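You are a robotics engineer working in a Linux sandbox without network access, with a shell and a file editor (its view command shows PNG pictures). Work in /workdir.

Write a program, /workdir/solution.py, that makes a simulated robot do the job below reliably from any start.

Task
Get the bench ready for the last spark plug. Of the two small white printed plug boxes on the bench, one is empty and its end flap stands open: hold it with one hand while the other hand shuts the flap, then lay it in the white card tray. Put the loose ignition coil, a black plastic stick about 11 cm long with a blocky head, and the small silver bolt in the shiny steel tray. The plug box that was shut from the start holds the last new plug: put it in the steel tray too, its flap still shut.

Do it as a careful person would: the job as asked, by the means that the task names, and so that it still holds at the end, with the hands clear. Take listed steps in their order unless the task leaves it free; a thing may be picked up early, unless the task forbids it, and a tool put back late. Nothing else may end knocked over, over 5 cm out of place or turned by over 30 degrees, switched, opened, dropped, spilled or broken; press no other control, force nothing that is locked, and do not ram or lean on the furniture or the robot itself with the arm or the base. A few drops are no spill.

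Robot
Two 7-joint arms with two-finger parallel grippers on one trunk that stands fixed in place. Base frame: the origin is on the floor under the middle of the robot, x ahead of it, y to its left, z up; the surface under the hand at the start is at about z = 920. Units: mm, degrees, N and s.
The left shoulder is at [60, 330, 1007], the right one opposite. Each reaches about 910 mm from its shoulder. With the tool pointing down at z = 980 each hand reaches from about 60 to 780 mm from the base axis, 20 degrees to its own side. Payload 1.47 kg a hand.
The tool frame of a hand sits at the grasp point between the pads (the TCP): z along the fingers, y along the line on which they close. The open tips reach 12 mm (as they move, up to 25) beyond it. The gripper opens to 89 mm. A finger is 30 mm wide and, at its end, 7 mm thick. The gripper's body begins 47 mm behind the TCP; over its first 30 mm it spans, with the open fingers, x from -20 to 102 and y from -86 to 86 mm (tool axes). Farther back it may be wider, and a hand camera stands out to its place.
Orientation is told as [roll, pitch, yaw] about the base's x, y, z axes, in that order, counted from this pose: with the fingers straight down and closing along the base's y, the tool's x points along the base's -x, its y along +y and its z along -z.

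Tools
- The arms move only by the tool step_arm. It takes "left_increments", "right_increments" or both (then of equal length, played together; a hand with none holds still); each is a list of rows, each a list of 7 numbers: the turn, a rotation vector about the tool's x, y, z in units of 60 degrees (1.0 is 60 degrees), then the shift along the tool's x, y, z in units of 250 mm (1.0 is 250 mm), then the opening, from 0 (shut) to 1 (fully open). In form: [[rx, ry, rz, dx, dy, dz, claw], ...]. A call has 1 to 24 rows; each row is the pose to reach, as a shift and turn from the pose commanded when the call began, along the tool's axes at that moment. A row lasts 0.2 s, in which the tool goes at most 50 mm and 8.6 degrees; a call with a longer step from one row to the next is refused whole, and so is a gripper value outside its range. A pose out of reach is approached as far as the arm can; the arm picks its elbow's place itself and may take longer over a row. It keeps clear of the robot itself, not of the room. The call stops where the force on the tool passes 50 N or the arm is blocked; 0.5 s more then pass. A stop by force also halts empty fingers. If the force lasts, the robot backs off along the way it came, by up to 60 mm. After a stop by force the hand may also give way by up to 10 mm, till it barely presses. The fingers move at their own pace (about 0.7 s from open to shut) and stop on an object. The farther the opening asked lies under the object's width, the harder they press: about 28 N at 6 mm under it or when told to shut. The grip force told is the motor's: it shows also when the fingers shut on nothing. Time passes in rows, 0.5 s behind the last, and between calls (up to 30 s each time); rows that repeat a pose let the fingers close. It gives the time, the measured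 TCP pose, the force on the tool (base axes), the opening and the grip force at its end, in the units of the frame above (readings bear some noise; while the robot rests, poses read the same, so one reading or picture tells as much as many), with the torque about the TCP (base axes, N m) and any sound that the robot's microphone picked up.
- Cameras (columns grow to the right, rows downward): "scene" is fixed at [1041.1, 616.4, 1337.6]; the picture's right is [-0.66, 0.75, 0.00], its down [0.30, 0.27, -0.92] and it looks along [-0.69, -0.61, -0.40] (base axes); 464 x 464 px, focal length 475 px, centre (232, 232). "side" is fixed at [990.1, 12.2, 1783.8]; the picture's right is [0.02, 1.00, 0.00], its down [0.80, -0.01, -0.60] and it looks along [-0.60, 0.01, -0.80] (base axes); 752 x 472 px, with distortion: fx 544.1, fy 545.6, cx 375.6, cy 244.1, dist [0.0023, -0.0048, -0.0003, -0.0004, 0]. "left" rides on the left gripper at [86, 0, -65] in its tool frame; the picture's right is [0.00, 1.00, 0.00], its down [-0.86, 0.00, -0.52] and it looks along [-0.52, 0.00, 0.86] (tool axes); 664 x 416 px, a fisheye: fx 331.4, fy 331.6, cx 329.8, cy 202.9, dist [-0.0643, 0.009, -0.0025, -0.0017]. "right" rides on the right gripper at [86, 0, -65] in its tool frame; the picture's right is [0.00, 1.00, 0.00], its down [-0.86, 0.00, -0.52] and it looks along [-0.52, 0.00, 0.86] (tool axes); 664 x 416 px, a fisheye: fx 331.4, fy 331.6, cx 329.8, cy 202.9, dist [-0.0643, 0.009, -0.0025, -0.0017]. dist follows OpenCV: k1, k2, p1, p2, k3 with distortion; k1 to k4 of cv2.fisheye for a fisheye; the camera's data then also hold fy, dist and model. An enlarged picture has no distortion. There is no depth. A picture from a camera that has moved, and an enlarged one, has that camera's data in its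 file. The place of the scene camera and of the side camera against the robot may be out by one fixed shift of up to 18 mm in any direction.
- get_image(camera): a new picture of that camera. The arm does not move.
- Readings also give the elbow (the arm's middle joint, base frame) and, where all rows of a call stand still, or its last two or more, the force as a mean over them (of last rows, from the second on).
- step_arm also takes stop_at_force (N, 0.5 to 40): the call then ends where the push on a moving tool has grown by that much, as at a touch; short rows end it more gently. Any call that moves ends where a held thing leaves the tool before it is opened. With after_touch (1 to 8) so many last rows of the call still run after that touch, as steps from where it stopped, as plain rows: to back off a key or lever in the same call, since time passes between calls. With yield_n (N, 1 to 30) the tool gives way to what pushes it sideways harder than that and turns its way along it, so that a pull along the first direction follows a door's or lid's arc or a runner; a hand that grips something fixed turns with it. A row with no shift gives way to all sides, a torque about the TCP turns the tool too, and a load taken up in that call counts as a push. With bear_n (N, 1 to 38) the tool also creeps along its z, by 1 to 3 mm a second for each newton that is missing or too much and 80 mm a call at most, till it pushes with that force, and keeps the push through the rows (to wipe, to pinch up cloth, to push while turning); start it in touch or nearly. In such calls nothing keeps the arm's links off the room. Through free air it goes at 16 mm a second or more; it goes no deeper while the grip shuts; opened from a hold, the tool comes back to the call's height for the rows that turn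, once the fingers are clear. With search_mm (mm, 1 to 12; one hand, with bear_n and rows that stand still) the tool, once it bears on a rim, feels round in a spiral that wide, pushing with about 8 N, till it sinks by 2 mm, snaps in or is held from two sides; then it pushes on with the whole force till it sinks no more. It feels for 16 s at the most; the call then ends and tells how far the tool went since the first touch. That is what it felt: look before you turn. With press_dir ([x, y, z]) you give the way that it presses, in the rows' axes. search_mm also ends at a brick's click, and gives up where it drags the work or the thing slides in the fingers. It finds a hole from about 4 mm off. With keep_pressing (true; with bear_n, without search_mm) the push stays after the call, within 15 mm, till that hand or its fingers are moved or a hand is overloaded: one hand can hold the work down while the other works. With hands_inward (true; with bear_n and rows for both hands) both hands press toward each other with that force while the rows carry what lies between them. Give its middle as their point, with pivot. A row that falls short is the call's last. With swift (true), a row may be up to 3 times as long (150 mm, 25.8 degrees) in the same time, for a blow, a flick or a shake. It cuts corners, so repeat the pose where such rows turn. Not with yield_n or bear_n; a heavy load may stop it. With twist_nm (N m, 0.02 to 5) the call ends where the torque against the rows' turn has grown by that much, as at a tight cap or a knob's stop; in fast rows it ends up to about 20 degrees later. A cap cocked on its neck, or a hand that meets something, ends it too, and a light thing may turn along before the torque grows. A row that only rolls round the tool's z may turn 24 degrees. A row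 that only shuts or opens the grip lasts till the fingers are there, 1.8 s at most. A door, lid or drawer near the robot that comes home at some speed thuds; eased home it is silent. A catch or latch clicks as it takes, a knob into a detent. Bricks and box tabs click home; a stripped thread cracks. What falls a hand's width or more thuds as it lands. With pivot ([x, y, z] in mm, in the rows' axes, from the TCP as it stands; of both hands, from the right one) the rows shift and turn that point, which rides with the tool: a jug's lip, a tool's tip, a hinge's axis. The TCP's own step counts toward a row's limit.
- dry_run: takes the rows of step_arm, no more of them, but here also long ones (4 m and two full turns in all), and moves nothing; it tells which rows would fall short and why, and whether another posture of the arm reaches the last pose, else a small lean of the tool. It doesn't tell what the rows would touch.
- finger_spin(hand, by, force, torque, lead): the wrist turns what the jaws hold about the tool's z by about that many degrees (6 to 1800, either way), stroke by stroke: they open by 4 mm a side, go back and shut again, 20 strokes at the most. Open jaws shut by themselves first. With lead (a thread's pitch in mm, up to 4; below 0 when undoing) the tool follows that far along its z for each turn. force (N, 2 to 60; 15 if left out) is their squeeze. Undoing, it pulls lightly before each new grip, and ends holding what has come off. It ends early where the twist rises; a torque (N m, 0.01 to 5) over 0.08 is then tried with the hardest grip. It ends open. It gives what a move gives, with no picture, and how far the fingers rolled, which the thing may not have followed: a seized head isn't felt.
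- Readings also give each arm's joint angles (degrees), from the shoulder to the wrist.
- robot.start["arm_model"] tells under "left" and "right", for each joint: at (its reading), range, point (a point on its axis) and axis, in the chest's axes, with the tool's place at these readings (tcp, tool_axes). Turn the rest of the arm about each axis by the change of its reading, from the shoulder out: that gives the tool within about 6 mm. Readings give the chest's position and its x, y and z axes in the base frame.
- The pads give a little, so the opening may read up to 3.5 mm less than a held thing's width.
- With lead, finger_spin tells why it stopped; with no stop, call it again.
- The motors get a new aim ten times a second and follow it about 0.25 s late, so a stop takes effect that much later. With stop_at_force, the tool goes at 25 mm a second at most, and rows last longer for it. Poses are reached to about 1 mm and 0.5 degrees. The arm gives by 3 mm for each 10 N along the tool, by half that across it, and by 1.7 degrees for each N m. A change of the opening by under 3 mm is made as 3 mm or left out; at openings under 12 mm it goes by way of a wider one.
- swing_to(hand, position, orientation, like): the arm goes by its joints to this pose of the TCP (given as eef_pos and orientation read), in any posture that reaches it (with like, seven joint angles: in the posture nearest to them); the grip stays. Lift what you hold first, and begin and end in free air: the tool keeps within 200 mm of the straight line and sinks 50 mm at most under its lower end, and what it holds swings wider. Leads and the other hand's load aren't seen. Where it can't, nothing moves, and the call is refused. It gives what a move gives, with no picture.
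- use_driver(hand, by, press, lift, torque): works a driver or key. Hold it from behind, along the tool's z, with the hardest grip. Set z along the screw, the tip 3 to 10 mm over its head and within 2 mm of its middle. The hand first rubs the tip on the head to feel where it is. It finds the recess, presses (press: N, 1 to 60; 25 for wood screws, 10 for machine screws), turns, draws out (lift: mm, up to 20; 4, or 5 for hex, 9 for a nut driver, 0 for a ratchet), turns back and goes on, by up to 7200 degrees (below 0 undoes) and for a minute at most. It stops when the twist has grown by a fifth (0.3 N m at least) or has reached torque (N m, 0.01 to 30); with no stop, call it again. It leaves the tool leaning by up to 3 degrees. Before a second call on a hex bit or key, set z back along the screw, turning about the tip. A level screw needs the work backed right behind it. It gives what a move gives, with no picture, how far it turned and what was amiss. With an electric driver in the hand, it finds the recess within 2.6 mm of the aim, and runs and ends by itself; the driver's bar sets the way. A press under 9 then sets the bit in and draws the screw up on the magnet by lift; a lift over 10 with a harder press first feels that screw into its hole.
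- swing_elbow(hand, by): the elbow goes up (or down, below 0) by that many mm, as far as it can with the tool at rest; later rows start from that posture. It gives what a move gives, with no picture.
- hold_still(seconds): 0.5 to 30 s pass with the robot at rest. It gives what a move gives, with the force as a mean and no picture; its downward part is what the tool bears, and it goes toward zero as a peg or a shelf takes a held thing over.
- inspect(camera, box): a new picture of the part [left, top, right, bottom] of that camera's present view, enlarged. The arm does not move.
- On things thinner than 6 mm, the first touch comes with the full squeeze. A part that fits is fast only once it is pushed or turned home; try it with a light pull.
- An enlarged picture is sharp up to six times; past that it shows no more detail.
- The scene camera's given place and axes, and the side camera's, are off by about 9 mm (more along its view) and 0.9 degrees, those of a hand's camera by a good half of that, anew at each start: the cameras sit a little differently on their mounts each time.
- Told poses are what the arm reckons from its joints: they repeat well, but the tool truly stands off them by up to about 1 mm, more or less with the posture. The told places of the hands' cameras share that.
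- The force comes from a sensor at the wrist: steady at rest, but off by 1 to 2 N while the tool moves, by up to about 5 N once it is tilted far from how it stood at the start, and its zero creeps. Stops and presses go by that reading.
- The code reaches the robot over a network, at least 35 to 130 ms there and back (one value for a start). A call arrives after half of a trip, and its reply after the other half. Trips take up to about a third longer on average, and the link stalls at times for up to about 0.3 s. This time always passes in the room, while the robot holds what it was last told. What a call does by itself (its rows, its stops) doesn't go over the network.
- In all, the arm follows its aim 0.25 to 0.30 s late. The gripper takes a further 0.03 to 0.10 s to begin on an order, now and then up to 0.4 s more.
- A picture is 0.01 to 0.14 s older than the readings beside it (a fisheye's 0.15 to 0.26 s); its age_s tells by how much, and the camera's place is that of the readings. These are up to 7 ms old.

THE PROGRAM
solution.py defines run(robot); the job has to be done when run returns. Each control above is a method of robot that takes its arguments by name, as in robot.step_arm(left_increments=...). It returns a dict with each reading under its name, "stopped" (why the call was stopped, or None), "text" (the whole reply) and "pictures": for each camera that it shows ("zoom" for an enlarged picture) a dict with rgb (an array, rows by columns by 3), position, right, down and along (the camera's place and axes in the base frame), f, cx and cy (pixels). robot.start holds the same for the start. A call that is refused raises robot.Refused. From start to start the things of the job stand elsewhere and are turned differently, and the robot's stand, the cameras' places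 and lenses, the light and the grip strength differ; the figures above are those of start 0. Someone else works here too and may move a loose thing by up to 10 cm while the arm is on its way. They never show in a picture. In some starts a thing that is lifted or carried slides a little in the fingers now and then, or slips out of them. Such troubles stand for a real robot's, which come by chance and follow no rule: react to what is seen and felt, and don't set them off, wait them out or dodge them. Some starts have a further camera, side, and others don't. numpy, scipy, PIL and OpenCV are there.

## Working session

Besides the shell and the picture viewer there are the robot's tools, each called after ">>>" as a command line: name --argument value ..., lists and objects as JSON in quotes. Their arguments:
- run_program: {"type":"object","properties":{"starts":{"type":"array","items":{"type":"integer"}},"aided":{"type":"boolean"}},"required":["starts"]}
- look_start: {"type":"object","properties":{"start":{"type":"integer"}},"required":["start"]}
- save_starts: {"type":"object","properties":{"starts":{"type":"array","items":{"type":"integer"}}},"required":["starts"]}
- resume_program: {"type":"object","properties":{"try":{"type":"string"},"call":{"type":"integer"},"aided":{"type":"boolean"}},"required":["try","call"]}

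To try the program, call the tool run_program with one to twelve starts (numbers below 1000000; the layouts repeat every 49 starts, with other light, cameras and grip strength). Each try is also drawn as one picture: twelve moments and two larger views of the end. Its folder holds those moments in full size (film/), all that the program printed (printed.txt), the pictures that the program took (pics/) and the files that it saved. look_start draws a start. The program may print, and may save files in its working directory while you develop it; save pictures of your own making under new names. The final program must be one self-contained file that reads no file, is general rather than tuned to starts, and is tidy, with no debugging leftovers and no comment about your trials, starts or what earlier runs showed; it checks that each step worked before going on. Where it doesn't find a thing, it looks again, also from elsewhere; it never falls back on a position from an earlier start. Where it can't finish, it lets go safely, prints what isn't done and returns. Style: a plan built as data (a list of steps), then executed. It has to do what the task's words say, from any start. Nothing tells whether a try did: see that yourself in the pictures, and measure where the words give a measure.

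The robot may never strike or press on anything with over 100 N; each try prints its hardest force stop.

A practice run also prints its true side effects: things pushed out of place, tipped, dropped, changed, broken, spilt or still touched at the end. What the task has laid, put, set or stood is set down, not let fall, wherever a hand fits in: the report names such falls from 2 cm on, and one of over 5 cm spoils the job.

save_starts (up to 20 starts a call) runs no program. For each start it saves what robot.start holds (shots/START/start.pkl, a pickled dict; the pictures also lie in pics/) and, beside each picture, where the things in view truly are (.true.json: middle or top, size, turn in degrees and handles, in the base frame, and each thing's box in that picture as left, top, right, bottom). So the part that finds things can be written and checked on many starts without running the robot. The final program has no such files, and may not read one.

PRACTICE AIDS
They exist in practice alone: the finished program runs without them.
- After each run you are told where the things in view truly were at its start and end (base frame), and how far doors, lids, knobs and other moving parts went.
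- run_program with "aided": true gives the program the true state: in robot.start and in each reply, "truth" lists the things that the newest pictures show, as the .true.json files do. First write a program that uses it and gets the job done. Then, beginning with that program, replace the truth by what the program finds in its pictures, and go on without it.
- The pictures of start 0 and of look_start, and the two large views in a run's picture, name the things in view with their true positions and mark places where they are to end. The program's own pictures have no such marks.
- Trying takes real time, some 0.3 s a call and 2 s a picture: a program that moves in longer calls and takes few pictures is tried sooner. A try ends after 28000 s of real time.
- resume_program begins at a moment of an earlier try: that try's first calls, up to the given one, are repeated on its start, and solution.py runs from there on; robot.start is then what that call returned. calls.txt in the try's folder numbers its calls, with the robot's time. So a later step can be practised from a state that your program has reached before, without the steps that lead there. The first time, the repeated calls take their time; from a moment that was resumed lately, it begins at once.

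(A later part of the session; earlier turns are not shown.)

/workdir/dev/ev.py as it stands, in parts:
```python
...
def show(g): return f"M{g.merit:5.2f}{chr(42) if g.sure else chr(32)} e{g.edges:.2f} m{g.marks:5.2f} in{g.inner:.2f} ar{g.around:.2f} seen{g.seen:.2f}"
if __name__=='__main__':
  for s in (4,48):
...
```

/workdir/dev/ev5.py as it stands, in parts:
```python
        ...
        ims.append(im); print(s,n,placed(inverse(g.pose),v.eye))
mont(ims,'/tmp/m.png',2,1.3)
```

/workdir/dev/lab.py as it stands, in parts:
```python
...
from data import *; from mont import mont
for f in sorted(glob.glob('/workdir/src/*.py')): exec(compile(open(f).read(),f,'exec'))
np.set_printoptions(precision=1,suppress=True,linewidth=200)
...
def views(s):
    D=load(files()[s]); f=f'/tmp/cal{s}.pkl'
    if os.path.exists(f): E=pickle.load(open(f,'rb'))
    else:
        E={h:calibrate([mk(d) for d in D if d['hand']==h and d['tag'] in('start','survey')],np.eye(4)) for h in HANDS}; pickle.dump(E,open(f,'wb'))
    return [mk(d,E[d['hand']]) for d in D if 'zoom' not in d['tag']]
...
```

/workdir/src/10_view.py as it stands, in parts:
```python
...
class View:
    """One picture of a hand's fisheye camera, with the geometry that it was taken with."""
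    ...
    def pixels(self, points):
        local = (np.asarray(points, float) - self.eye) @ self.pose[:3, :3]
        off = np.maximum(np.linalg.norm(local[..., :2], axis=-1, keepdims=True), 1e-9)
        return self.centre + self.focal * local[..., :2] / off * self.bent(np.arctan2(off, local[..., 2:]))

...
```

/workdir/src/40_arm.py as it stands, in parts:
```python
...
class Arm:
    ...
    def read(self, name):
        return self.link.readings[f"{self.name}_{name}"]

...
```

>>> run_program --starts '[4,8,11,22,32,46]' --aided true

```text
start 4: the program ran to its end; ended at 352 s after 233 calls; force stops 0; side effects: plug box new is still touched; coil was dropped, not set down; ignition coil was let fall 12 cm into its place; picture: runs/014_start4/film.png
truly, at the start (base frame, mm): number 1 plug box middle [637.0, -143.0, 932.0], turned 113.0 degrees; end flap middle [614.0, -87.0, 953.0], turned to 130.0 degrees (shut 0.0, open 170.0); white card tray middle [389.0, -24.0, 935.0], turned -20.0 degrees; coil bolt middle [355.0, 153.0, 925.0], turned -90.0 degrees; steel parts tray middle [606.0, 305.0, 932.0], turned -71.0 degrees; ignition coil middle [757.0, 339.0, 932.0], turned -82.0 degrees; number 3 plug box middle [700.0, -150.0, 932.0], turned -90.0 degrees; cardboard plug sleeve middle [523.0, -80.0, 927.0], turned -80.0 degrees; cardboard plug sleeve middle [564.0, -154.0, 927.0], turned -150.0 degrees
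truly, at the end (base frame, mm): number 1 plug box middle [386.0, -25.0, 936.0], turned 161.0 degrees; end flap middle [339.0, -8.0, 936.0], turned to 0.0 degrees (shut 0.0, open 170.0); white card tray middle [389.0, -24.0, 935.0], turned -20.0 degrees; coil bolt middle [651.0, 269.0, 929.0], turned -105.0 degrees; steel parts tray middle [607.0, 304.0, 932.0], turned -71.0 degrees; ignition coil middle [318.0, 303.0, 932.0], turned -51.0 degrees; number 3 plug box middle [330.0, 500.0, 1197.0], turned 30.0 degrees; end flap middle [366.0, 521.0, 1169.0], turned to 0.3 degrees (shut 0.0, open 170.0); blue rag middle [594.0, -535.0, 926.0], its own corners [[523.0, -677.0, 923.0], [528.0, -676.0, 929.0], [530.0, -395.0, 929.0], [525.0, -396.0, 923.0]], 53% lying open; red screwdriver middle [635.0, 565.0, 933.0], turned -31.0 degrees
truly, parts that move: end flap turns from 0 (shut) to 170 (open) degrees: 130 at the start, -0 to 130 on the way, 0 at the end; blue ratchet square drive turns from 0 (shut) to 360 (open) degrees: 0 at the start, 0 to 0 on the way, 0 at the end; blue ratchet reverse lever turns from -25 (shut) to 25 (open) degrees: 25 at the start, 25 to 25 on the way, 25 at the end; end flap turns from 0 (shut) to 170 (open) degrees: 130 at the start, 130 to 130 on the way, 130 at the end; end flap turns from 0 (shut) to 170 (open) degrees: 0 at the start, 0 to 0 on the way, 0 at the end; end flap turns from 0 (shut) to 170 (open) degrees: 130 at the start, 130 to 130 on the way, 130 at the end; end flap turns from 0 (shut) to 170 (open) degrees: 130 at the start, 130 to 130 on the way, 130 at the end; end flap turns from 0 (shut) to 170 (open) degrees: 130 at the start, 130 to 130 on the way, 130 at the end
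Trying to put the coil in the steel tray: the coil met something on its way down.
Trying to put the coil in the steel tray: the place for the coil is seen elsewhere at each look.
Trying to put the coil in the steel tray: the coil met something on its way down.
Trying to put the coil in the steel tray: the coil met something on its way down.
Trying to let go: the place for the coil is seen elsewhere at each look.
Trying to put the bolt in the steel tray: the coil is not between the fingers.
Trying to put the bolt in the steel tray: the bolt is no longer where it was.
Trying to put the full box in the steel tray: the full box met something on its way down.
Trying to put the full box in the steel tray: the full box met something on its way down.
Trying to put the full box in the steel tray: the full box met something on its way down.
Trying to put the full box in the steel tray: the full box met something on its way down.
Trying to let go: the place for the full box is seen elsewhere at each look.
Not done: put the coil in the steel tray; put the full box in the steel tray.

start 8: the program ran to its end; ended at 749 s after 451 calls; force stops 0; side effects: none; picture: runs/014_start8/film.png
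truly, at the start (base frame, mm): number 1 plug box middle [485.0, -338.0, 932.0], turned -1.0 degrees; end flap middle [545.0, -339.0, 953.0], turned to 130.0 degrees (shut 0.0, open 170.0); white card tray middle [410.0, -28.0, 935.0], turned 26.0 degrees; coil bolt middle [355.0, 154.0, 925.0], turned -90.0 degrees; steel parts tray middle [383.0, 278.0, 932.0], turned -100.0 degrees; ignition coil middle [757.0, 339.0, 932.0], turned -82.0 degrees; number 3 plug box middle [700.0, -150.0, 932.0], turned -90.0 degrees; cardboard plug sleeve middle [523.0, -80.0, 927.0], turned -80.0 degrees; cardboard plug sleeve middle [564.0, -154.0, 927.0], turned -150.0 degrees; old number 1 spark plug middle [696.0, 166.0, 927.0], turned 113.0 degrees; old number 2 spark plug middle [710.0, 111.0, 927.0], turned 96.0 degrees; blue rag middle [595.0, -535.0, 926.0], its own corners [[523.0, -677.0, 923.0], [528.0, -676.0, 929.0], [530.0, -395.0, 929.0], [526.0, -396.0, 923.0]], 53% lying open
truly, at the end (base frame, mm): number 1 plug box middle [404.0, -34.0, 936.0], turned 26.0 degrees; end flap middle [458.0, -8.0, 957.0], turned to 130.0 degrees (shut 0.0, open 170.0); white card tray middle [410.0, -28.0, 935.0], turned 26.0 degrees; coil bolt middle [355.0, 154.0, 925.0], turned -90.0 degrees; steel parts tray middle [382.0, 278.0, 932.0], turned -100.0 degrees; ignition coil middle [364.0, 264.0, 936.0], turned -101.0 degrees; number 3 plug box middle [406.0, 291.0, 936.0], turned -100.0 degrees; end flap middle [397.0, 242.0, 936.0], turned to 0.0 degrees (shut 0.0, open 170.0); blue rag middle [595.0, -535.0, 926.0], its own corners [[523.0, -677.0, 923.0], [528.0, -676.0, 929.0], [530.0, -395.0, 929.0], [526.0, -396.0, 923.0]], 53% lying open; red screwdriver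 middle [635.0, 565.0, 933.0], turned -31.0 degrees
truly, parts that move: end flap turns from 0 (shut) to 170 (open) degrees: 130 at the start, 130 to 130 on the way, 130 at the end; blue ratchet square drive turns from 0 (shut) to 360 (open) degrees: 0 at the start, 0 to 0 on the way, 0 at the end; end flap turns from 0 (shut) to 170 (open) degrees: 130 at the start, 130 to 130 on the way, 130 at the end; end flap turns from 0 (shut) to 170 (open) degrees: 0 at the start, 0 to 0 on the way, 0 at the end; blue ratchet reverse lever turns from -25 (shut) to 25 (open) degrees: 25 at the start, 25 to 25 on the way, 25 at the end; end flap turns from 0 (shut) to 170 (open) degrees: 130 at the start, 130 to 130 on the way, 130 at the end; end flap turns from 0 (shut) to 170 (open) degrees: 130 at the start, 130 to 130 on the way, 130 at the end; end flap turns from 0 (shut) to 170 (open) degrees: 130 at the start, 130 to 130 on the way, 130 at the end
Trying to shut the flap of the empty box: the empty box is seen elsewhere at each look.
Trying to shut the flap of the empty box: the empty box is seen elsewhere at each look.
Trying to shut the flap of the empty box: the empty box is seen elsewhere at each look.
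Trying to shut the flap of the empty box: the empty box is seen elsewhere at each look.
Trying to lay the empty box in the card tray: the empty box is seen elsewhere at each look.
Trying to put the coil in the steel tray: the coil is not between the fingers.
The coil is not seen in the steel tray.
Trying to put the bolt in the steel tray: the bolt is seen elsewhere at each look.
Trying to put the bolt in the steel tray: the bolt is seen elsewhere at each look.
Trying to put the bolt in the steel tray: the bolt is seen elsewhere at each look.
Trying to put the bolt in the steel tray: the bolt is seen elsewhere at each look.
Not done: shut the flap of the empty box; put the bolt in the steel tray.

start 11: the program ran to its end; ended at 581 s after 419 calls; force stops 0; side effects: plug box new is still touched; plug box was dropped, not set down; picture: runs/014_start11/film.png
truly, at the start (base frame, mm): number 1 plug box middle [545.0, -244.0, 932.0], turned 15.0 degrees; end flap middle [603.0, -228.0, 953.0], turned to 130.0 degrees (shut 0.0, open 170.0); white card tray middle [366.0, -67.0, 935.0], turned -30.0 degrees; coil bolt middle [405.0, 153.0, 925.0], turned -90.0 degrees; steel parts tray middle [611.0, 228.0, 932.0], turned -73.0 degrees; ignition coil middle [807.0, 339.0, 932.0], turned -82.0 degrees; number 3 plug box middle [750.0, -150.0, 932.0], turned -90.0 degrees; cardboard plug sleeve middle [573.0, -80.0, 927.0], turned -80.0 degrees; cardboard plug sleeve middle [614.0, -154.0, 927.0], turned -150.0 degrees
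truly, at the end (base frame, mm): number 1 plug box middle [488.0, -14.0, 932.0], turned 119.0 degrees; end flap middle [463.0, 30.0, 932.0], turned to 0.0 degrees (shut 0.0, open 170.0); white card tray middle [366.0, -67.0, 935.0], turned -30.0 degrees; coil bolt middle [654.0, 191.0, 929.0], turned -107.0 degrees; steel parts tray middle [611.0, 228.0, 932.0], turned -73.0 degrees; ignition coil middle [577.0, 85.0, 932.0], turned -60.0 degrees; number 3 plug box middle [329.0, 500.0, 1189.0], turned 30.0 degrees; end flap middle [361.0, 518.0, 1155.0], turned to 0.4 degrees (shut 0.0, open 170.0); blue rag middle [644.0, -535.0, 926.0], its own corners [[573.0, -677.0, 923.0], [578.0, -676.0, 929.0], [580.0, -395.0, 929.0], [575.0, -396.0, 923.0]], 53% lying open
truly, parts that move: end flap turns from 0 (shut) to 170 (open) degrees: 130 at the start, 0 to 130 on the way, 0 at the end; end flap turns from 0 (shut) to 170 (open) degrees: 130 at the start, 130 to 130 on the way, 130 at the end; end flap turns from 0 (shut) to 170 (open) degrees: 0 at the start, 0 to 0 on the way, 0 at the end; blue ratchet reverse lever turns from -25 (shut) to 25 (open) degrees: 25 at the start, 25 to 25 on the way, 25 at the end; blue ratchet square drive turns from 0 (shut) to 360 (open) degrees: 0 at the start, 0 to 0 on the way, 0 at the end; end flap turns from 0 (shut) to 170 (open) degrees: 130 at the start, 130 to 130 on the way, 130 at the end; end flap turns from 0 (shut) to 170 (open) degrees: 130 at the start, 130 to 130 on the way, 130 at the end; end flap turns from 0 (shut) to 170 (open) degrees: 130 at the start, 130 to 130 on the way, 130 at the end
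Trying to shut the flap of the empty box: the flap still stands open.
Trying to shut the flap of the empty box: the flap still stands open.
Trying to shut the flap of the empty box: the flap still stands open.
Trying to shut the flap of the empty box: the flap still stands open.
Trying to lay the empty box in the card tray: the place for the empty box is seen elsewhere at each look.
Trying to lay the empty box in the card tray: the place for the empty box is seen elsewhere at each look.
Trying to lay the empty box in the card tray: the place for the empty box is seen elsewhere at each look.
Trying to lay the empty box in the card tray: the place for the empty box is seen elsewhere at each look.
Trying to let go: the place for the empty box is seen elsewhere at each look.
Trying to put the coil in the steel tray: the empty box is not between the fingers.
Trying to put the coil in the steel tray: the coil met something on its way down.
Trying to put the coil in the steel tray: the coil met something on its way down.
Trying to put the coil in the steel tray: the coil met something on its way down.
Trying to put the full box in the steel tray: the fingers hold something wider than the full box.
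Trying to put the full box in the steel tray: the fingers hold something wider than the full box.
Trying to put the full box in the steel tray: the full box met something on its way down.
Trying to put the full box in the steel tray: the full box met something on its way down.
Trying to let go: the place for the full box is seen elsewhere at each look.
Not done: shut the flap of the empty box; lay the empty box in the card tray; put the coil in the steel tray; put the full box in the steel tray.

start 22: the program ran to its end; ended at 343 s after 215 calls; force stops 0; side effects: none; picture: runs/014_start22/film.png
truly, at the start (base frame, mm): number 1 plug box middle [650.0, -70.0, 932.0], turned 48.0 degrees; end flap middle [691.0, -25.0, 953.0], turned to 130.0 degrees (shut 0.0, open 170.0); white card tray middle [399.0, 63.0, 935.0], turned -2.0 degrees; coil bolt middle [405.0, 154.0, 925.0], turned -90.0 degrees; steel parts tray middle [494.0, 326.0, 932.0], turned 96.0 degrees; ignition coil middle [807.0, 339.0, 932.0], turned -82.0 degrees; number 3 plug box middle [750.0, -150.0, 932.0], turned -90.0 degrees; cardboard plug sleeve middle [573.0, -80.0, 927.0], turned -80.0 degrees; cardboard plug sleeve middle [614.0, -154.0, 927.0], turned -150.0 degrees
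truly, at the end (base frame, mm): number 1 plug box middle [398.0, 65.0, 936.0], turned 178.0 degrees; end flap middle [348.0, 66.0, 936.0], turned to 0.0 degrees (shut 0.0, open 170.0); white card tray middle [399.0, 63.0, 935.0], turned -2.0 degrees; coil bolt middle [531.0, 280.0, 929.0], turned -126.0 degrees; steel parts tray middle [494.0, 326.0, 932.0], turned 96.0 degrees; ignition coil middle [405.0, 240.0, 932.0], turned -57.0 degrees; number 3 plug box middle [496.0, 342.0, 936.0], turned -84.0 degrees; end flap middle [501.0, 292.0, 936.0], turned to 0.0 degrees (shut 0.0, open 170.0); blue rag middle [645.0, -535.0, 926.0], its own corners [[573.0, -677.0, 923.0], [578.0, -676.0, 929.0], [580.0, -395.0, 929.0], [576.0, -396.0, 923.0]], 53% lying open
truly, parts that move: end flap turns from 0 (shut) to 170 (open) degrees: 130 at the start, -0 to 130 on the way, 0 at the end; end flap turns from 0 (shut) to 170 (open) degrees: 130 at the start, 130 to 130 on the way, 130 at the end; end flap turns from 0 (shut) to 170 (open) degrees: 0 at the start, 0 to 0 on the way, 0 at the end; blue ratchet reverse lever turns from -25 (shut) to 25 (open) degrees: 25 at the start, 25 to 25 on the way, 25 at the end; blue ratchet square drive turns from 0 (shut) to 360 (open) degrees: 0 at the start, 0 to 0 on the way, 0 at the end; end flap turns from 0 (shut) to 170 (open) degrees: 130 at the start, 130 to 130 on the way, 130 at the end; end flap turns from 0 (shut) to 170 (open) degrees: 130 at the start, 130 to 130 on the way, 130 at the end; end flap turns from 0 (shut) to 170 (open) degrees: 130 at the start, 130 to 130 on the way, 130 at the end
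Trying to put the coil in the steel tray: the coil is seen elsewhere at each look.
Trying to put the coil in the steel tray: the coil met something on its way down.
Trying to put the coil in the steel tray: the coil met something on its way down.
Trying to put the coil in the steel tray: the coil met something on its way down.
Trying to put the full box in the steel tray: the fingers hold something wider than the full box.
The full box is not seen in the steel tray.
Not done: put the coil in the steel tray.

start 32: the program ran to its end; ended at 285 s after 169 calls; force stops 0; side effects: none; picture: runs/014_start32/film.png
truly, at the start (base frame, mm): number 1 plug box middle [797.0, -417.0, 932.0], turned -179.0 degrees; end flap middle [736.0, -418.0, 953.0], turned to 130.0 degrees (shut 0.0, open 170.0); white card tray middle [341.0, -55.0, 935.0], turned -173.0 degrees; coil bolt middle [355.0, 103.0, 925.0], turned -90.0 degrees; steel parts tray middle [560.0, 271.0, 932.0], turned 75.0 degrees; ignition coil middle [757.0, 289.0, 932.0], turned -82.0 degrees; number 3 plug box middle [700.0, -200.0, 932.0], turned -90.0 degrees; cardboard plug sleeve middle [523.0, -130.0, 927.0], turned -80.0 degrees; cardboard plug sleeve middle [564.0, -204.0, 927.0], turned -150.0 degrees; old number 1 spark plug middle [696.0, 116.0, 927.0], turned 113.0 degrees; old number 2 spark plug middle [710.0, 61.0, 927.0], turned 96.0 degrees
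truly, at the end (base frame, mm): number 1 plug box middle [338.0, -55.0, 936.0], turned -173.0 degrees; end flap middle [288.0, -60.0, 936.0], turned to 0.0 degrees (shut 0.0, open 170.0); white card tray middle [341.0, -55.0, 935.0], turned -173.0 degrees; coil bolt middle [577.0, 216.0, 929.0], turned -140.0 degrees; steel parts tray middle [560.0, 271.0, 932.0], turned 75.0 degrees; ignition coil middle [431.0, 320.0, 932.0], turned 0.0 degrees; number 3 plug box middle [585.0, 280.0, 936.0], turned -105.0 degrees; blue rag middle [594.0, -585.0, 926.0], its own corners [[523.0, -727.0, 923.0], [528.0, -726.0, 929.0], [529.0, -445.0, 929.0], [525.0, -446.0, 923.0]], 53% lying open; red screwdriver middle [635.0, 515.0, 933.0], turned -31.0 degrees
truly, parts that move: end flap turns from 0 (shut) to 170 (open) degrees: 130 at the start, 0 to 130 on the way, 0 at the end; end flap turns from 0 (shut) to 170 (open) degrees: 130 at the start, 130 to 130 on the way, 130 at the end; end flap turns from 0 (shut) to 170 (open) degrees: 0 at the start, 0 to 0 on the way, 0 at the end; blue ratchet reverse lever turns from -25 (shut) to 25 (open) degrees: 25 at the start, 25 to 25 on the way, 25 at the end; blue ratchet square drive turns from 0 (shut) to 360 (open) degrees: 0 at the start, 0 to 0 on the way, 0 at the end; end flap turns from 0 (shut) to 170 (open) degrees: 130 at the start, 130 to 130 on the way, 130 at the end; end flap turns from 0 (shut) to 170 (open) degrees: 130 at the start, 130 to 130 on the way, 130 at the end; end flap turns from 0 (shut) to 170 (open) degrees: 130 at the start, 130 to 130 on the way, 130 at the end
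Trying to put the coil in the steel tray: the coil met something on its way down.
Trying to put the coil in the steel tray: the coil met something on its way down.
Trying to put the coil in the steel tray: the coil met something on its way down.
Trying to put the coil in the steel tray: the coil met something on its way down.
Not done: put the coil in the steel tray.

start 46: the program ran to its end; ended at 300 s after 194 calls; force stops 0; side effects: none; picture: runs/014_start46/film.png
truly, at the start (base frame, mm): number 1 plug box middle [600.0, -289.0, 932.0], turned 136.0 degrees; end flap middle [557.0, -247.0, 953.0], turned to 130.0 degrees (shut 0.0, open 170.0); white card tray middle [477.0, -158.0, 935.0], turned 18.0 degrees; coil bolt middle [505.0, 103.0, 925.0], turned -90.0 degrees; steel parts tray middle [553.0, 229.0, 932.0], turned -9.0 degrees; ignition coil middle [907.0, 289.0, 932.0], turned -82.0 degrees; number 3 plug box middle [850.0, -200.0, 932.0], turned -90.0 degrees
truly, at the end (base frame, mm): number 1 plug box middle [475.0, -158.0, 936.0], turned -162.0 degrees; end flap middle [427.0, -173.0, 936.0], turned to 0.0 degrees (shut 0.0, open 170.0); white card tray middle [477.0, -158.0, 935.0], turned 18.0 degrees; coil bolt middle [604.0, 248.0, 929.0], turned -133.0 degrees; steel parts tray middle [554.0, 229.0, 932.0], turned -9.0 degrees; ignition coil middle [596.0, 77.0, 932.0], turned 17.0 degrees; number 3 plug box middle [464.0, -48.0, 932.0], turned -150.0 degrees
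truly, parts that move: end flap turns from 0 (shut) to 170 (open) degrees: 130 at the start, -0 to 130 on the way, 0 at the end; end flap turns from 0 (shut) to 170 (open) degrees: 130 at the start, 130 to 130 on the way, 130 at the end; end flap turns from 0 (shut) to 170 (open) degrees: 0 at the start, 0 to 0 on the way, 0 at the end; blue ratchet reverse lever turns from -25 (shut) to 25 (open) degrees: 25 at the start, 25 to 25 on the way, 25 at the end; blue ratchet square drive turns from 0 (shut) to 360 (open) degrees: 0 at the start, 0 to 0 on the way, 0 at the end; end flap turns from 0 (shut) to 170 (open) degrees: 130 at the start, 130 to 130 on the way, 130 at the end; end flap turns from 0 (shut) to 170 (open) degrees: 130 at the start, 130 to 130 on the way, 130 at the end; torque wrench reverse lever turns from -25 (shut) to 25 (open) degrees: -25 at the start, -25 to -25 on the way, -25 at the end
Trying to put the coil in the steel tray: the coil met something on its way down.
Trying to put the coil in the steel tray: the coil met something on its way down.
Trying to put the coil in the steel tray: the coil met something on its way down.
Trying to put the coil in the steel tray: the coil met something on its way down.
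Trying to let go: the coil is not between the fingers.
Trying to put the full box in the steel tray: the full box met something on its way down.
Trying to put the full box in the steel tray: the full box met something on its way down.
Trying to put the full box in the steel tray: the full box met something on its way down.
Trying to put the full box in the steel tray: the full box met something on its way down.
Not done: put the coil in the steel tray; put the full box in the steel tray.
```

```bash
cd /workdir; cat > dev/L <<'E'
#!/bin/bash
# dev/L run from to [all]
f=$(ls -d /workdir/runs/$1*)/log.txt
awk -v a=${2:-0} -v b=${3:-9999} '{s=$0; sub(/^\[ */,"",s); n=s+0; if (n>=a && n<=b) print}' $f | if [ -n "$4" ]; then cat; else grep -v '^\[[ 0-9.]*\]    '; fi | sed 's/ pitch-\?0 roll-\?0//g; s/\.0\([],]\)/\1/g' | cut -c1-230
E
chmod +x dev/L; dev/L 014_start32 55 95 a
```

```text
[ 56 107.3] fit held M0.29  e0.39 m0.20 in0.70 ar0.00 seen0.20 (469.2,-33.6,986.5 h90 pitch12 roll-0) from (469.2,-36.1,990.2 h90 pitch15 roll-0)
[ 57 108.5]    step_ l 2 [468.4, 25.9, 1070.8] q [23, -1, 8, 104, 14, 70, 118] gap 0.0 16.9 F [0.4, 0, 0.3]  
[ 58 111.9]    step_ l 14 [468.3, 40.5, 1020.7] q [22, -2, 8, 113, 15, 62, 115] gap 0.0 16.5 F [0.3, 0.2, 0.2]  
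[ 59 114.3]    step_ l 9 [469.9, 33.8, 1018.5] q [22, -1, 8, 112, 14, 62, 115] gap 0.0 15.7 F [0.2, 4.2, 1]  click
[ 60 116.3]    step_ l 6 [467.2, 56.9, 1119.2] q [20, -4, 7, 99, 14, 78, 116] gap 0.0 16.8 F [0.1, 0.2, 0.1]  
[ 65 121.7]    swing l 0 [329.3, 500.1, 1220.4] q [-33, -23, 0, 97, 0, 106, -2] gap 0.0 17.0 F [0.5, 0.1, 0.3]  
[ 65 121.7] flap 0.00 [(-0, [469, 10, 1015]), (-0, [470, 8, 1014])]
[ 65 121.7] ===== lay the empty box in the card tray
[ 66 125.6]    step_ r 16 [366.4, -49.1, 991.1] q [29, -12, 13, 125, 2, 66, 34] gap 24.5 10.3 F [-0.1, -0.1, -0.5]  
[ 68 126.7] fit held M0.34  e0.46 m0.26 in0.61 ar0.00 seen0.27 (337.4,-52.6,972.7 h-173 pitch-4 roll0) from (338.8,-52.4,976.8 h-173)
[ 68 126.7] spot card tray True M0.53* e0.63 m0.00 in0.90 ar0.18 seen0.60 (339.1,-55.8,920.0 h7) true [341, -55, 935] y-173.0 t0 [0.21] 0.3s
[ 68 126.7] set_down empty box tool (365.3,-51.2,950.4 h7) thing (337.5,-54.5,936.0 h-173)
[ 69 130.9]    step_ r 18 [366, -51.2, 951] q [29, -10, 13, 130, 3, 60, 34] gap 24.5 10.1 F [-0.2, -0.3, 1.1] STOP stopped in row 16 (right hand): the force on the tool changed by as much as was asked; the commanded pose now lies 
[ 70 132.1]    step_ r 3 [365.7, -51.4, 951.8] q [29, -10, 13, 130, 3, 60, 34] gap 30.8 0.0 F [0.4, -0.2, 0.2]  
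[ 71 133.8]    step_ r 5 [364.9, -51.9, 991.8] q [28, -12, 13, 125, 3, 66, 33] gap 30.8 0.2 F [0.2, -0.3, -0.1]  
[ 72 135]    step_ r 3 [365.3, -52, 1070] q [28, -13, 13, 114, 3, 79, 33] gap 30.8 0.1 F [0.4, -0.2, -0.5]  
[ 73 136.4]    step_ r 1 [365.4, -51.9, 1070.5] q [28, -13, 13, 114, 3, 79, 33] gap 88.9 0.0 F [0.3, -0.2, -0.2]  
[ 75 137.5] spot card tray True M0.53* e0.68 m0.00 in1.00 ar0.51 seen1.00 (340.8,-54.7,920.0 h7) true [341, -55, 935] y-173.0 t0 [] 0.3s
[ 75 137.5] fit in tray M0.90* e0.72 m0.87 in0.92 ar0.00 seen1.00 (337.7,-54.4,936.0 h-173) from (338.1,-54.5,936.0 h-173)
[ 75 137.5] ===== put the coil in the steel tray
[ 75 137.5] grasp coil left along 3 flip 180 lean 0 roll -8 skew 0 open 37 crowd 0.0 onward 1.9 0.3s
[ 76 140.5]    swing r 0 [329.9, -500.3, 1220.6] q [-32, -23, 0, 96, 0, 106, -2] gap 88.9 0.0 F [0.4, -0.4, -0.2]  
[ 77 141.9]    step_ l 1 [329.9, 500, 1220] q [-33, -23, 0, 97, 0, 106, -2] gap 88.9 0.0 F [0.5, 0.2, 0.4]  
[ 78 144.2]    swing l 0 [727.7, 288.2, 1069.6] q [4, 39, 1, 47, -3, 86, -75] gap 88.9 0.0 F [0.8, 0.3, 0.1]  
[ 80 145.2] spot coil True M0.89* e0.73 m0.75 in0.94 ar0.00 seen1.00 (747.3,290.4,932.0 h100) true [757, 289, 932] y-82.0 t89 [0.89, 0.23] 0.5s
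[ 80 145.2] grasp coil left along 3 flip 180 lean 0 roll -8 skew 0 open 37 crowd 0.0 onward 1.9 0.2s
[ 81 147.3]    step_ l 2 [737.8, 292.1, 992.1] q [3, 37, 1, 63, -3, 72, -75] gap 37.1 0.0 F [-0.1, 0.4, 0.1]  
[ 83 148.4] spot coil True M0.88* e0.71 m0.82 in0.96 ar0.02 seen1.00 (747.2,290.7,932.0 h100) true [757, 289, 932] y-82.0 t89 [0.88, 0.34] 0.5s
[ 83 148.4] grasp coil left along 3 flip 180 lean 0 roll -8 skew 0 open 37 crowd 0.0 onward 1.9 0.1s
[ 84 152.1]    step_ l 11 [744.6, 293.1, 949.1] q [3, 40, 2, 66, -2, 67, -76] gap 37.1 0.0 F [0.2, 0, 0.7]  
[ 85 154.4]    step_ l 7 [744.6, 293.6, 950.1] q [3, 39, 1, 67, -3, 66, -76] gap 21.3 21.2 F [0.3, 0.3, 0.2]  
[ 86 155.8]    step_ l 4 [737.6, 292, 996.2] q [3, 37, 2, 62, -3, 73, -76] gap 21.3 21.9 F [0.7, 0.2, -1.5]  
[ 87 158.1]    step_ l 7 [532.7, 266.9, 994.4] q [1, 0, 7, 112, 0, 68, -97] gap 21.3 21.9 F [0.6, 0.3, -1.7]  
[ 89 159.1] fit held M0.84* e0.63 m0.91 in0.96 ar0.00 seen0.49 (531.4,260.2,983.8 h75 pitch1 roll0) from (532.4,263.9,977.1 h75)
[ 89 159.1] spot steel tray True M0.69* e0.85 m0.00 in0.75 ar0.17 seen0.49 (559.2,273.9,920.0 h75) true [560, 271, 932] y75.0 t0 [] 0.2s
[ 89 159.1] set_down coil tool (534,272.3,946.0 h-105 pitch1 roll-0) thing (532.2,265.6,935.5 h75)
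[ 90 160.4]    step_ l 1 [533.5, 272, 989.7] q [0, 1, 6, 113, 0, 67, -98] gap 21.3 22.0 F [0.5, 0.2, -1.7]  
[ 91 163]    step_ l 19 [534.4, 272.6, 955.7] q [0, 2, 6, 116, 1, 62, -98] gap 21.3 21.4 F [0.5, 0.2, -1.6] STOP stopped in row 10 (left hand): the force on the tool changed by as much as was asked; the commanded pose now lies on 
[ 92 164.2]    step_ l 3 [533.7, 272.4, 989.8] q [0, 1, 6, 112, 1, 67, -99] gap 21.3 21.3 F [0.5, 0.4, -1.9]  
[ 92 164.2] PRINT Trying to put the coil in the steel tray: the coil met something on its way down.
[ 93 165.1]    step_ l 1 [534.9, 272.5, 991.1] q [0, 1, 6, 112, 0, 67, -98] gap 21.3 22.1 F [0.4, 0.4, -1.7]  
[ 95 166.2] fit held M0.91* e0.70 m0.91 in0.95 ar0.00 seen0.50 (532.4,263.5,982.7 h75 pitch-1 roll0) from (533,266,980.5 h75)
[ 95 166.2] spot steel tray True M0.73* e0.87 m0.00 in0.80 ar0.17 seen0.49 (559.8,273.8,920.0 h75) true [560, 271, 932] y75.0 t0 [] 0.2s
[ 95 166.2] set_down coil tool (535.1,274.2,944.1 h-104 pitch-1 roll-0) thing (532.8,265.3,935.5 h76)
```

```bash
cd /workdir; dev/L 014_start8 18 60; echo ...; dev/L 014_start8 240 340 | grep -v grasp
```

```text
[ 20  29.8] mount [ 4.3 -0.8  1.1] [-0.1 -0.6 -0.3] 1.2s
[ 20  29.8] identify steel tray (383.1,277.9,920.0 h80) true [383, 278, 932] y-100.0 t0 [0.68, 0.42] 1.4s
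[ 20  29.8] identify card tray (410.9,-27.8,920.0 h26) true [410, -28, 935] y26.0 t0 [0.59, 0.05] 1.4s
[ 20  29.8] flap 0.77 [(130, [535, -339, 945]), (0, [700, -201, 945])]
[ 20  29.8] identify empty box (485.4,-337.8,932.5 h-1) true [485, -338, 932] y-1.0 t0 [0.79, 0.68, 0.39, 0.13, 0.08] 4.2s
[ 20  29.8] flap 0.15 [(130, [535, -339, 945]), (0, [700, -201, 945])]
[ 20  29.8] identify full box (700.4,-150,932.5 h-90) true [700, -150, 932] y-90.0 t0 [0.68, 0.39, 0.13, 0.08, -0.06] 3.8s
[ 20  29.8] identify coil (748.1,338.6,932.0 h99) true [757, 339, 932] y-82.0 t89 [0.79, 0.46, 0.26, 0.23, 0.2] 3.6s
[ 20  29.8] identify bolt (356,154.3,924.5 h35) true [355, 154, 925] y-90.0 t81 [0.61, 0.43, 0.39, 0.31, 0.3] 1.3s
[ 20  29.8] ===== shut the flap of the empty box
[ 20  29.8] grasp empty box right along -28 flip 180 lean 0 roll 0 skew -20 open 54 crowd 0.0 onward 2.6 0.8s
[ 23  53.5] spot empty box True M0.82* e0.64 m0.92 in0.91 ar0.00 seen1.00 (485.1,-337.9,932.5 h-1) true [485, -338, 932] y-1.0 t0 [0.82, -0.03] 0.4s
[ 23  53.5] grasp empty box right along -28 flip 180 lean 0 roll 0 skew 20 open 54 crowd 0.0 onward 2.6 0.7s
[ 26  57.7] spot empty box True M0.80* e0.70 m0.92 in0.90 ar0.20 seen1.00 (484.8,-337.4,932.5 h-1) true [485, -338, 932] y-1.0 t0 [0.79, 0.31] 0.5s
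[ 26  57.7] grasp empty box right along 5 flip 180 lean -10 roll 0 skew -20 open 54 crowd 0.0 onward 2.6 1.1s
[ 31  65.7] spot empty box True M0.82* e0.64 m0.88 in0.91 ar0.00 seen1.00 (485.2,-337.7,932.5 h-1) true [485, -338, 932] y-1.0 t0 [0.82, -0.04] 0.5s
[ 31  65.7] grasp empty box right along 5 flip 180 lean -10 roll 0 skew -20 open 54 crowd 0.0 onward 2.6 1.1s
[ 34  69.8] spot empty box True M0.80* e0.72 m0.76 in0.83 ar0.05 seen0.97 (485.3,-337.9,932.5 h-1) true [485, -338, 932] y-1.0 t0 [0.8, 0.24] 0.5s
[ 34  69.8] grasp empty box right along -28 flip 180 lean 0 roll 0 skew 20 open 54 crowd 0.0 onward 2.6 0.7s
[ 39  81.7] spot empty box True M0.86* e0.69 m0.84 in0.95 ar0.03 seen1.00 (485,-337.7,932.5 h-1) true [485, -338, 932] y-1.0 t0 [0.86, 0.26] 0.5s
[ 39  81.7] grasp empty box right along -28 flip 180 lean 0 roll 0 skew 20 open 54 crowd 0.0 onward 2.6 0.7s
[ 42  85.3] spot empty box True M0.81* e0.70 m0.90 in0.90 ar0.17 seen1.00 (485,-337.8,932.5 h-1) true [485, -338, 932] y-1.0 t0 [0.79, 0.32] 0.5s
[ 42  85.3] grasp empty box right along 5 flip 180 lean -10 roll 0 skew -20 open 54 crowd 0.0 onward 2.6 1.2s
[ 47  97.8] spot empty box True M0.82* e0.65 m0.88 in0.91 ar0.00 seen1.00 (485,-337.8,932.5 h-1) true [485, -338, 932] y-1.0 t0 [0.82, -0.05] 0.5s
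[ 47  97.8] grasp empty box right along 5 flip 180 lean -10 roll -16 skew 0 open 41 crowd 0.0 onward 2.6 1.4s
[ 50 102.1] spot empty box True M0.76* e0.65 m0.61 in0.92 ar0.01 seen1.00 (484.7,-337.4,932.5 h-1) true [485, -338, 932] y-1.0 t0 [0.76, -0.03] 0.5s
[ 50 102.1] PRINT Trying to shut the flap of the empty box: the empty box is seen elsewhere at each look.
[ 50 102.1] grasp empty box right along -28 flip 180 lean 0 roll 0 skew 20 open 54 crowd 0.0 onward 2.6 0.7s
[ 53 111.7] spot empty box True M0.86* e0.68 m0.89 in0.94 ar0.04 seen1.00 (485.1,-337.8,932.5 h-1) true [485, -338, 932] y-1.0 t0 [0.86, 0.11] 0.6s
[ 53 111.7] grasp empty box right along -35 flip 180 lean 0 roll 0 skew 40 open 74 crowd 0.0 onward 2.6 0.9s
[ 56 115.7] spot empty box True M0.76* e0.67 m0.83 in0.90 ar0.17 seen0.74 (485.2,-337.4,932.5 h-0) true [485, -338, 932] y-1.0 t0 [0.76, 0.15] 0.5s
[ 56 115.7] grasp empty box right along 20 flip 0 lean 0 roll 0 skew 0 open 41 crowd 0.0 onward inf 1.9s
...
[241 450.2] spot bolt True M0.72* e0.72 m0.00 in1.00 ar0.00 seen1.00 (355.3,152.9,924.5 h34) true [355, 154, 925] y-90.0 t81 [0.72] 0.4s
[244 453.5] spot bolt False M0.19  e0.81 m0.00 in0.86 ar0.46 seen1.00 (354.3,152.5,924.5 h34) true [355, 154, 925] y-90.0 t81 [0.19] 0.4s
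[249 459.8] spot bolt True M0.61* e0.61 m0.00 in1.00 ar0.00 seen1.00 (355.8,153.8,924.5 h31) true [355, 154, 925] y-90.0 t81 [0.61, -0.35] 0.4s
[252 465.4] spot bolt True M0.70* e0.71 m0.00 in0.99 ar0.00 seen1.00 (355.5,153.4,924.5 h32) true [355, 154, 925] y-90.0 t81 [0.7] 0.4s
[255 468.5] spot bolt False M0.17  e0.81 m0.00 in0.87 ar0.48 seen1.00 (354.5,152.6,924.5 h34) true [355, 154, 925] y-90.0 t81 [0.17] 0.4s
[260 474.7] spot bolt True M0.61* e0.61 m0.00 in1.00 ar0.00 seen1.00 (355.7,153.8,924.5 h33) true [355, 154, 925] y-90.0 t81 [0.61, -0.39] 0.3s
[263 478.9] spot bolt True M0.71* e0.71 m0.00 in1.00 ar0.00 seen1.00 (355.4,153.7,924.5 h32) true [355, 154, 925] y-90.0 t81 [0.71] 0.4s
[266 482.6] spot bolt False M0.14  e0.80 m0.00 in0.82 ar0.48 seen1.00 (354.3,152.1,924.5 h33) true [355, 154, 925] y-90.0 t81 [0.13] 0.4s
[271 488.9] spot bolt True M0.61* e0.61 m0.00 in1.00 ar0.00 seen1.00 (355.7,153.8,924.5 h32) true [355, 154, 925] y-90.0 t81 [0.61, -0.38] 0.4s
[274 494.8] spot bolt True M0.72* e0.72 m0.00 in1.00 ar0.00 seen1.00 (355.7,153.9,924.5 h31) true [355, 154, 925] y-90.0 t81 [0.72, -0.2] 0.4s
[277 498.5] spot bolt False M0.22  e0.82 m0.00 in0.84 ar0.43 seen1.00 (354.5,152.5,924.5 h33) true [355, 154, 925] y-90.0 t81 [0.22] 0.4s
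[282 504.7] spot bolt True M0.60* e0.60 m0.00 in0.99 ar0.00 seen1.00 (355.3,153.8,924.5 h32) true [355, 154, 925] y-90.0 t81 [0.6, -0.38] 0.4s
[282 504.7] PRINT Trying to put the bolt in the steel tray: the bolt is seen elsewhere at each look.
[285 510.2] spot bolt True M0.70* e0.70 m0.00 in0.99 ar0.00 seen1.00 (355.1,153.3,924.5 h32) true [355, 154, 925] y-90.0 t81 [0.7] 0.4s
[288 513.4] spot bolt False M0.15  e0.80 m0.00 in0.79 ar0.45 seen1.00 (354.4,152.2,924.5 h34) true [355, 154, 925] y-90.0 t81 [0.15] 0.4s
[293 519.6] spot bolt True M0.62* e0.62 m0.00 in1.00 ar0.00 seen1.00 (355.9,153.9,924.5 h32) true [355, 154, 925] y-90.0 t81 [0.62, -0.39] 0.4s
[296 525.5] spot bolt True M0.74* e0.74 m0.00 in1.00 ar0.00 seen1.00 (355.4,152.8,924.5 h34) true [355, 154, 925] y-90.0 t81 [0.74] 0.4s
[299 528.6] spot bolt False M0.17  e0.80 m0.00 in0.87 ar0.47 seen1.00 (354.3,152.4,924.5 h34) true [355, 154, 925] y-90.0 t81 [0.16] 0.4s
[304 534.8] spot bolt True M0.61* e0.61 m0.00 in1.00 ar0.00 seen1.00 (355.7,153.7,924.5 h32) true [355, 154, 925] y-90.0 t81 [0.61, -0.38] 0.4s
[307 540.1] spot bolt True M0.70* e0.70 m0.00 in0.99 ar0.00 seen1.00 (355.6,153.5,924.5 h33) true [355, 154, 925] y-90.0 t81 [0.7] 0.4s
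[310 543.3] spot bolt False M0.14  e0.81 m0.00 in0.82 ar0.48 seen1.00 (354.3,152.7,924.5 h34) true [355, 154, 925] y-90.0 t81 [0.14] 0.3s
[315 549.4] spot bolt True M0.62* e0.62 m0.00 in1.00 ar0.00 seen1.00 (355.7,154,924.5 h32) true [355, 154, 925] y-90.0 t81 [0.62, -0.33] 0.4s
[318 554.4] spot bolt True M0.72* e0.72 m0.00 in1.00 ar0.00 seen1.00 (355.5,153.5,924.5 h31) true [355, 154, 925] y-90.0 t81 [0.71] 0.2s
[321 557.8] spot bolt False M0.17  e0.80 m0.00 in0.87 ar0.47 seen1.00 (354.2,152.5,924.5 h33) true [355, 154, 925] y-90.0 t81 [0.17] 0.4s
[326 563.8] spot bolt True M0.58* e0.59 m0.00 in0.98 ar0.00 seen1.00 (355.7,153.8,924.5 h33) true [355, 154, 925] y-90.0 t81 [0.57, -0.36] 0.4s
[326 563.8] PRINT Trying to put the bolt in the steel tray: the bolt is seen elsewhere at each look.
[329 568.8] spot bolt True M0.72* e0.72 m0.00 in1.00 ar0.00 seen1.00 (355.3,153.8,924.5 h31) true [355, 154, 925] y-90.0 t81 [0.72] 0.3s
[332 572.5] spot bolt False M0.17  e0.81 m0.00 in0.84 ar0.47 seen1.00 (354.6,152.3,924.5 h33) true [355, 154, 925] y-90.0 t81 [0.18] 0.3s
[337 578.6] spot bolt True M0.61* e0.61 m0.00 in1.00 ar0.00 seen1.00 (355.8,154,924.5 h32) true [355, 154, 925] y-90.0 t81 [0.61, -0.37] 0.4s
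[340 583.9] spot bolt True M0.71* e0.71 m0.00 in1.00 ar0.00 seen1.00 (355.3,153.5,924.5 h32) true [355, 154, 925] y-90.0 t81 [0.71] 0.4s
```

```bash
cd /workdir; dev/L 014_start11 18 130
```

```text
[ 20  30.4] mount [ 1.7  1.1 -4.8] [ 0.1 -0.1 -0.1] 1.4s
[ 20  30.4] identify steel tray (609.4,228.6,920.0 h107) true [611, 228, 932] y-73.0 t0 [0.63, 0.35, 0.07] 1.5s
[ 20  30.4] identify card tray (366,-67,920.0 h150) true [366, -67, 935] y-30.0 t0 [0.5] 1.4s
[ 20  30.4] flap 0.81 [(130, [594, -231, 945]), (0, [750, -201, 945])]
[ 20  30.4] identify empty box (544.2,-244.9,932.5 h16) true [545, -244, 932] y15.0 t0 [0.77, 0.71, 0.25, 0.12, 0.06] 4.7s
[ 20  30.4] flap 0.15 [(130, [594, -231, 945]), (0, [750, -201, 945])]
[ 20  30.4] identify full box (750,-151.2,932.5 h-90) true [750, -150, 932] y-90.0 t0 [0.71, 0.35, 0.12, 0.06, -0.08] 4.7s
[ 20  30.4] identify coil (797,336.5,932.0 h100) true [807, 339, 932] y-82.0 t89 [0.79, 0.51, 0.36, 0.2, 0.19] 3.9s
[ 20  30.4] identify bolt (405.3,152.9,924.5 h34) true [405, 153, 925] y-90.0 t81 [0.55, 0.48, 0.41, 0.38, 0.37] 1.3s
[ 20  30.4] ===== shut the flap of the empty box
[ 20  30.4] grasp empty box left along -28 flip 180 lean 0 roll -16 skew 0 open 41 crowd 0.0 onward 2.7 0.9s
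[ 24  57.4] spot empty box True M0.81* e0.65 m0.75 in0.96 ar0.03 seen1.00 (543.7,-244.5,932.5 h15) true [545, -244, 932] y15.0 t0 [0.8, -0] 0.5s
[ 24  57.4] grasp empty box left along -35 flip 180 lean -10 roll -8 skew 0 open 41 crowd 0.0 onward 2.6 0.6s
[ 27  61.6] spot empty box True M0.80* e0.76 m0.92 in0.92 ar0.38 seen1.00 (544.2,-244.5,932.5 h15) true [545, -244, 932] y15.0 t0 [0.44, 0.13] 0.5s
[ 27  61.6] grasp empty box left along -35 flip 180 lean -10 roll -8 skew 0 open 41 crowd 0.0 onward 2.6 0.4s
[ 34  79.9] fit held M0.83* e0.76 m0.44 in0.92 ar0.00 seen0.40 (469.5,34.9,993.1 h-90 pitch15 roll1) from (469.5,35,990.6 h-90 pitch15 roll1)
[ 38  86.4] fit held M0.87* e0.77 m0.56 in0.92 ar0.00 seen0.39 (469.4,36.2,992.7 h-90 pitch14 roll1) from (469.4,34.9,993.1 h-90 pitch15 roll1)
[ 47 100.8] flap 0.75 [(14.5, [470, -11, 1016]), (-0, [470, -8, 1015])]
[ 47 100.8] PRINT Trying to shut the flap of the empty box: the flap still stands open.
[ 50 102.9] fit held M0.85* e0.82 m0.50 in0.81 ar0.00 seen0.39 (470,36.6,990.4 h-90 pitch15 roll-0) from (470,35.5,990.0 h-90 pitch15 roll-0)
[ 54 108] fit held M0.88* e0.81 m0.64 in0.81 ar0.00 seen0.38 (470,34.5,990.0 h-90 pitch15 roll-0) from (470,36.5,990.4 h-90 pitch15 roll-0)
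[ 63 122.2] flap 0.74 [(-0, [470, -11, 1015]), (-0, [471, -9, 1013])]
[ 63 122.2] PRINT Trying to shut the flap of the empty box: the flap still stands open.
[ 66 124.2] fit held M0.86* e0.81 m0.58 in0.81 ar0.00 seen0.38 (470.2,34.9,989.9 h-90 pitch15 roll0) from (470.2,34.3,989.7 h-90 pitch15 roll0)
[ 70 129.3] fit held M0.87* e0.81 m0.60 in0.80 ar0.00 seen0.41 (470.1,33.7,989.7 h-90 pitch15 roll0) from (470.1,35,989.9 h-90 pitch15 roll0)
[ 79 143.3] flap 0.71 [(-0, [470, -9, 1013]), (-0, [470, -10, 1014])]
[ 79 143.3] PRINT Trying to shut the flap of the empty box: the flap still stands open.
[ 82 145.3] fit held M0.86* e0.81 m0.59 in0.81 ar0.00 seen0.38 (469.7,35.5,989.8 h-90 pitch15 roll-0) from (469.7,34.7,989.8 h-90 pitch15 roll-0)
[ 86 150.4] fit held M0.84* e0.80 m0.52 in0.81 ar0.00 seen0.38 (469.7,36.1,989.9 h-90 pitch15 roll-0) from (469.7,35.4,989.7 h-90 pitch15 roll-0)
[ 95 164.6] flap 0.68 [(-0, [470, -10, 1014]), (-0, [471, -8, 1013])]
[ 95 164.6] PRINT Trying to shut the flap of the empty box: the flap still stands open.
[ 98 171] fit held M0.66* e0.73 m0.40 in0.67 ar0.00 seen0.38 (457.5,187,977.3 h150) from (458.7,186.2,978.2 h150)
[101 173.9] fit held M0.68* e0.75 m0.40 in0.66 ar0.00 seen0.39 (425,221.8,977.6 h150) from (424.4,222.1,976.9 h150)
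[104 177] fit held M0.66* e0.76 m0.34 in0.64 ar0.00 seen0.38 (458.7,281.6,977.4 h150) from (458.5,281.7,977.2 h150)
[104 177] set_down empty box tool (485.1,266.4,948.7 h-30 pitch-11 roll-0) thing (451.7,285.7,932.5 h150)
[111 187.5] spot empty box True M0.72* e0.60 m0.93 in0.76 ar0.00 seen1.00 (451,286,932.5 h150) true [452, 287, 932] y150.0 t0 [0.72, 0.3] 0.5s
[111 187.5] ===== lay the empty box in the card tray
[111 187.5] grasp empty box left along -28 flip 180 lean 0 roll 0 skew 0 open 41 crowd 0.0 onward 2.1 0.2s
[114 191.2] spot empty box True M0.65* e0.67 m0.95 in0.58 ar0.11 seen1.00 (450.8,286,932.5 h150) true [452, 287, 932] y150.0 t0 [0.68, 0.1] 0.5s
[114 191.2] grasp empty box left along -28 flip 180 lean 0 roll 0 skew 0 open 41 crowd 0.0 onward 2.1 0.1s
[120 202.7] fit held M0.24  e0.41 m0.26 in0.52 ar0.00 seen0.21 (374.5,-70.3,979.3 h150 pitch-2 roll0) from (373.5,-69.8,978.4 h150)
[120 202.7] spot card tray False M0.30  e0.62 m0.00 in0.54 ar0.28 seen0.56 (364.7,-67.3,920.0 h150) true [366, -67, 935] y-30.0 t0 [0.12] 0.3s
[123 206] fit held M0.37  e0.53 m0.26 in0.56 ar0.00 seen0.22 (349.2,-44.1,1124.4 h128 pitch-2 roll-0) from (349.3,-44.2,1125.6 h128)
[123 206] spot card tray True M0.61* e0.75 m0.00 in0.98 ar0.42 seen1.00 (365.1,-67.3,920.0 h150) true [366, -67, 935] y-30.0 t0 [0.61] 0.2s
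[126 209.4] fit held M0.26  e0.44 m0.24 in0.51 ar0.00 seen0.25 (371.1,-70.1,975.0 h150 pitch-3 roll-0) from (372.2,-70.8,977.8 h150)
[126 209.4] spot card tray False M0.32  e0.63 m0.00 in0.54 ar0.29 seen0.56 (364.4,-67.4,920.0 h150) true [366, -67, 935] y-30.0 t0 [0.31, 0.12] 0.3s
[129 212.9] fit held M0.34  e0.51 m0.25 in0.54 ar0.00 seen0.21 (348.6,-44.8,1125.4 h128 pitch-1 roll0) from (348.6,-44.8,1125.6 h128)
[129 212.9] spot card tray True M0.60* e0.74 m0.00 in0.98 ar0.41 seen1.00 (365.1,-67,920.0 h150) true [366, -67, 935] y-30.0 t0 [0.6] 0.2s
```

```bash
cd /workdir; cat > dev/vw.py <<'E'
"""helpers to load the views of a run"""
import pickle, glob, sys, cv2, numpy as np
src = ''.join(open(f).read() for f in sorted(glob.glob('/workdir/src/*.py')))
import types
S = types.ModuleType('S'); sys.modules['S'] = S
exec(compile(src, 'src', 'exec'), S.__dict__)
np.set_printoptions(precision=2, suppress=True, linewidth=200)
def load(run):
    D = pickle.load(open(glob.glob(f'/workdir/runs/{run}*/views.pkl')[0], 'rb'))
    last = {}
    for d in D: last[d['hand']] = d['err']
    for d in D: d['err'] = last[d['hand']]
    return D
def view(d):
    p = dict(d); p['rgb'] = cv2.imdecode(d['rgb'], 1)
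    return S.View(p, d['tool'], d['gap'], d['err'])
def at(D, n): return [d for d in D if d['n'] == n][-1]
def bgr(v, mask=False):
    im = np.ascontiguousarray(v.rgb[..., ::-1]).astype(np.uint8)
    if mask:
        cs = cv2.findContours((v.clear > .5).astype(np.uint8), cv2.RETR_LIST, cv2.CHAIN_APPROX_NONE)[0]
        cv2.drawContours(im, cs, -1, (255, 0, 255), 1)
    return im
def dots(im, v, pts, c=(0, 0, 255), r=1):
    for u in v.pixels(pts): cv2.circle(im, (int(round(u[0])), int(round(u[1]))), r, c, -1) if r else im.__setitem__((int(np.clip(u[1],0,im.shape[0]-1)), int(np.clip(u[0],0,im.shape[1]-1))), c)
def mont(ims, cols, out, scale=1):
    h = max(i.shape[0] for i in ims); w = max(i.shape[1] for i in ims)
    ims = [cv2.copyMakeBorder(i if i.ndim == 3 else cv2.cvtColor(i, cv2.COLOR_GRAY2BGR), 0, h - i.shape[0], 0, w - i.shape[1], 0) for i in ims]
    while len(ims) % cols: ims.append(np.zeros_like(ims[0]))
    m = np.vstack([np.hstack(ims[k:k + cols]) for k in range(0, len(ims), cols)])
    cv2.imwrite(out, cv2.resize(m, None, fx=scale, fy=scale, interpolation=cv2.INTER_AREA if scale < 1 else cv2.INTER_CUBIC))
def label(im, t): cv2.putText(im, str(t), (4, 16), 0, .55, (0, 255, 255), 2); return im
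if __name__ == '__main__':
    ims = []
    for a in sys.argv[2:]:
        run, ns = a.split(':'); D = load(run)
        for n in ns.split(','): ims.append(label(bgr(view(at(D, int(n))), True), f'{run}:{n}'))
    mont(ims, int(sys.argv[1]), '/tmp/m.png')
E
python3 dev/vw.py 2 014_start8:26,244 014_start11:44,46,120 014_start32:56
```

```text
(no output)
```

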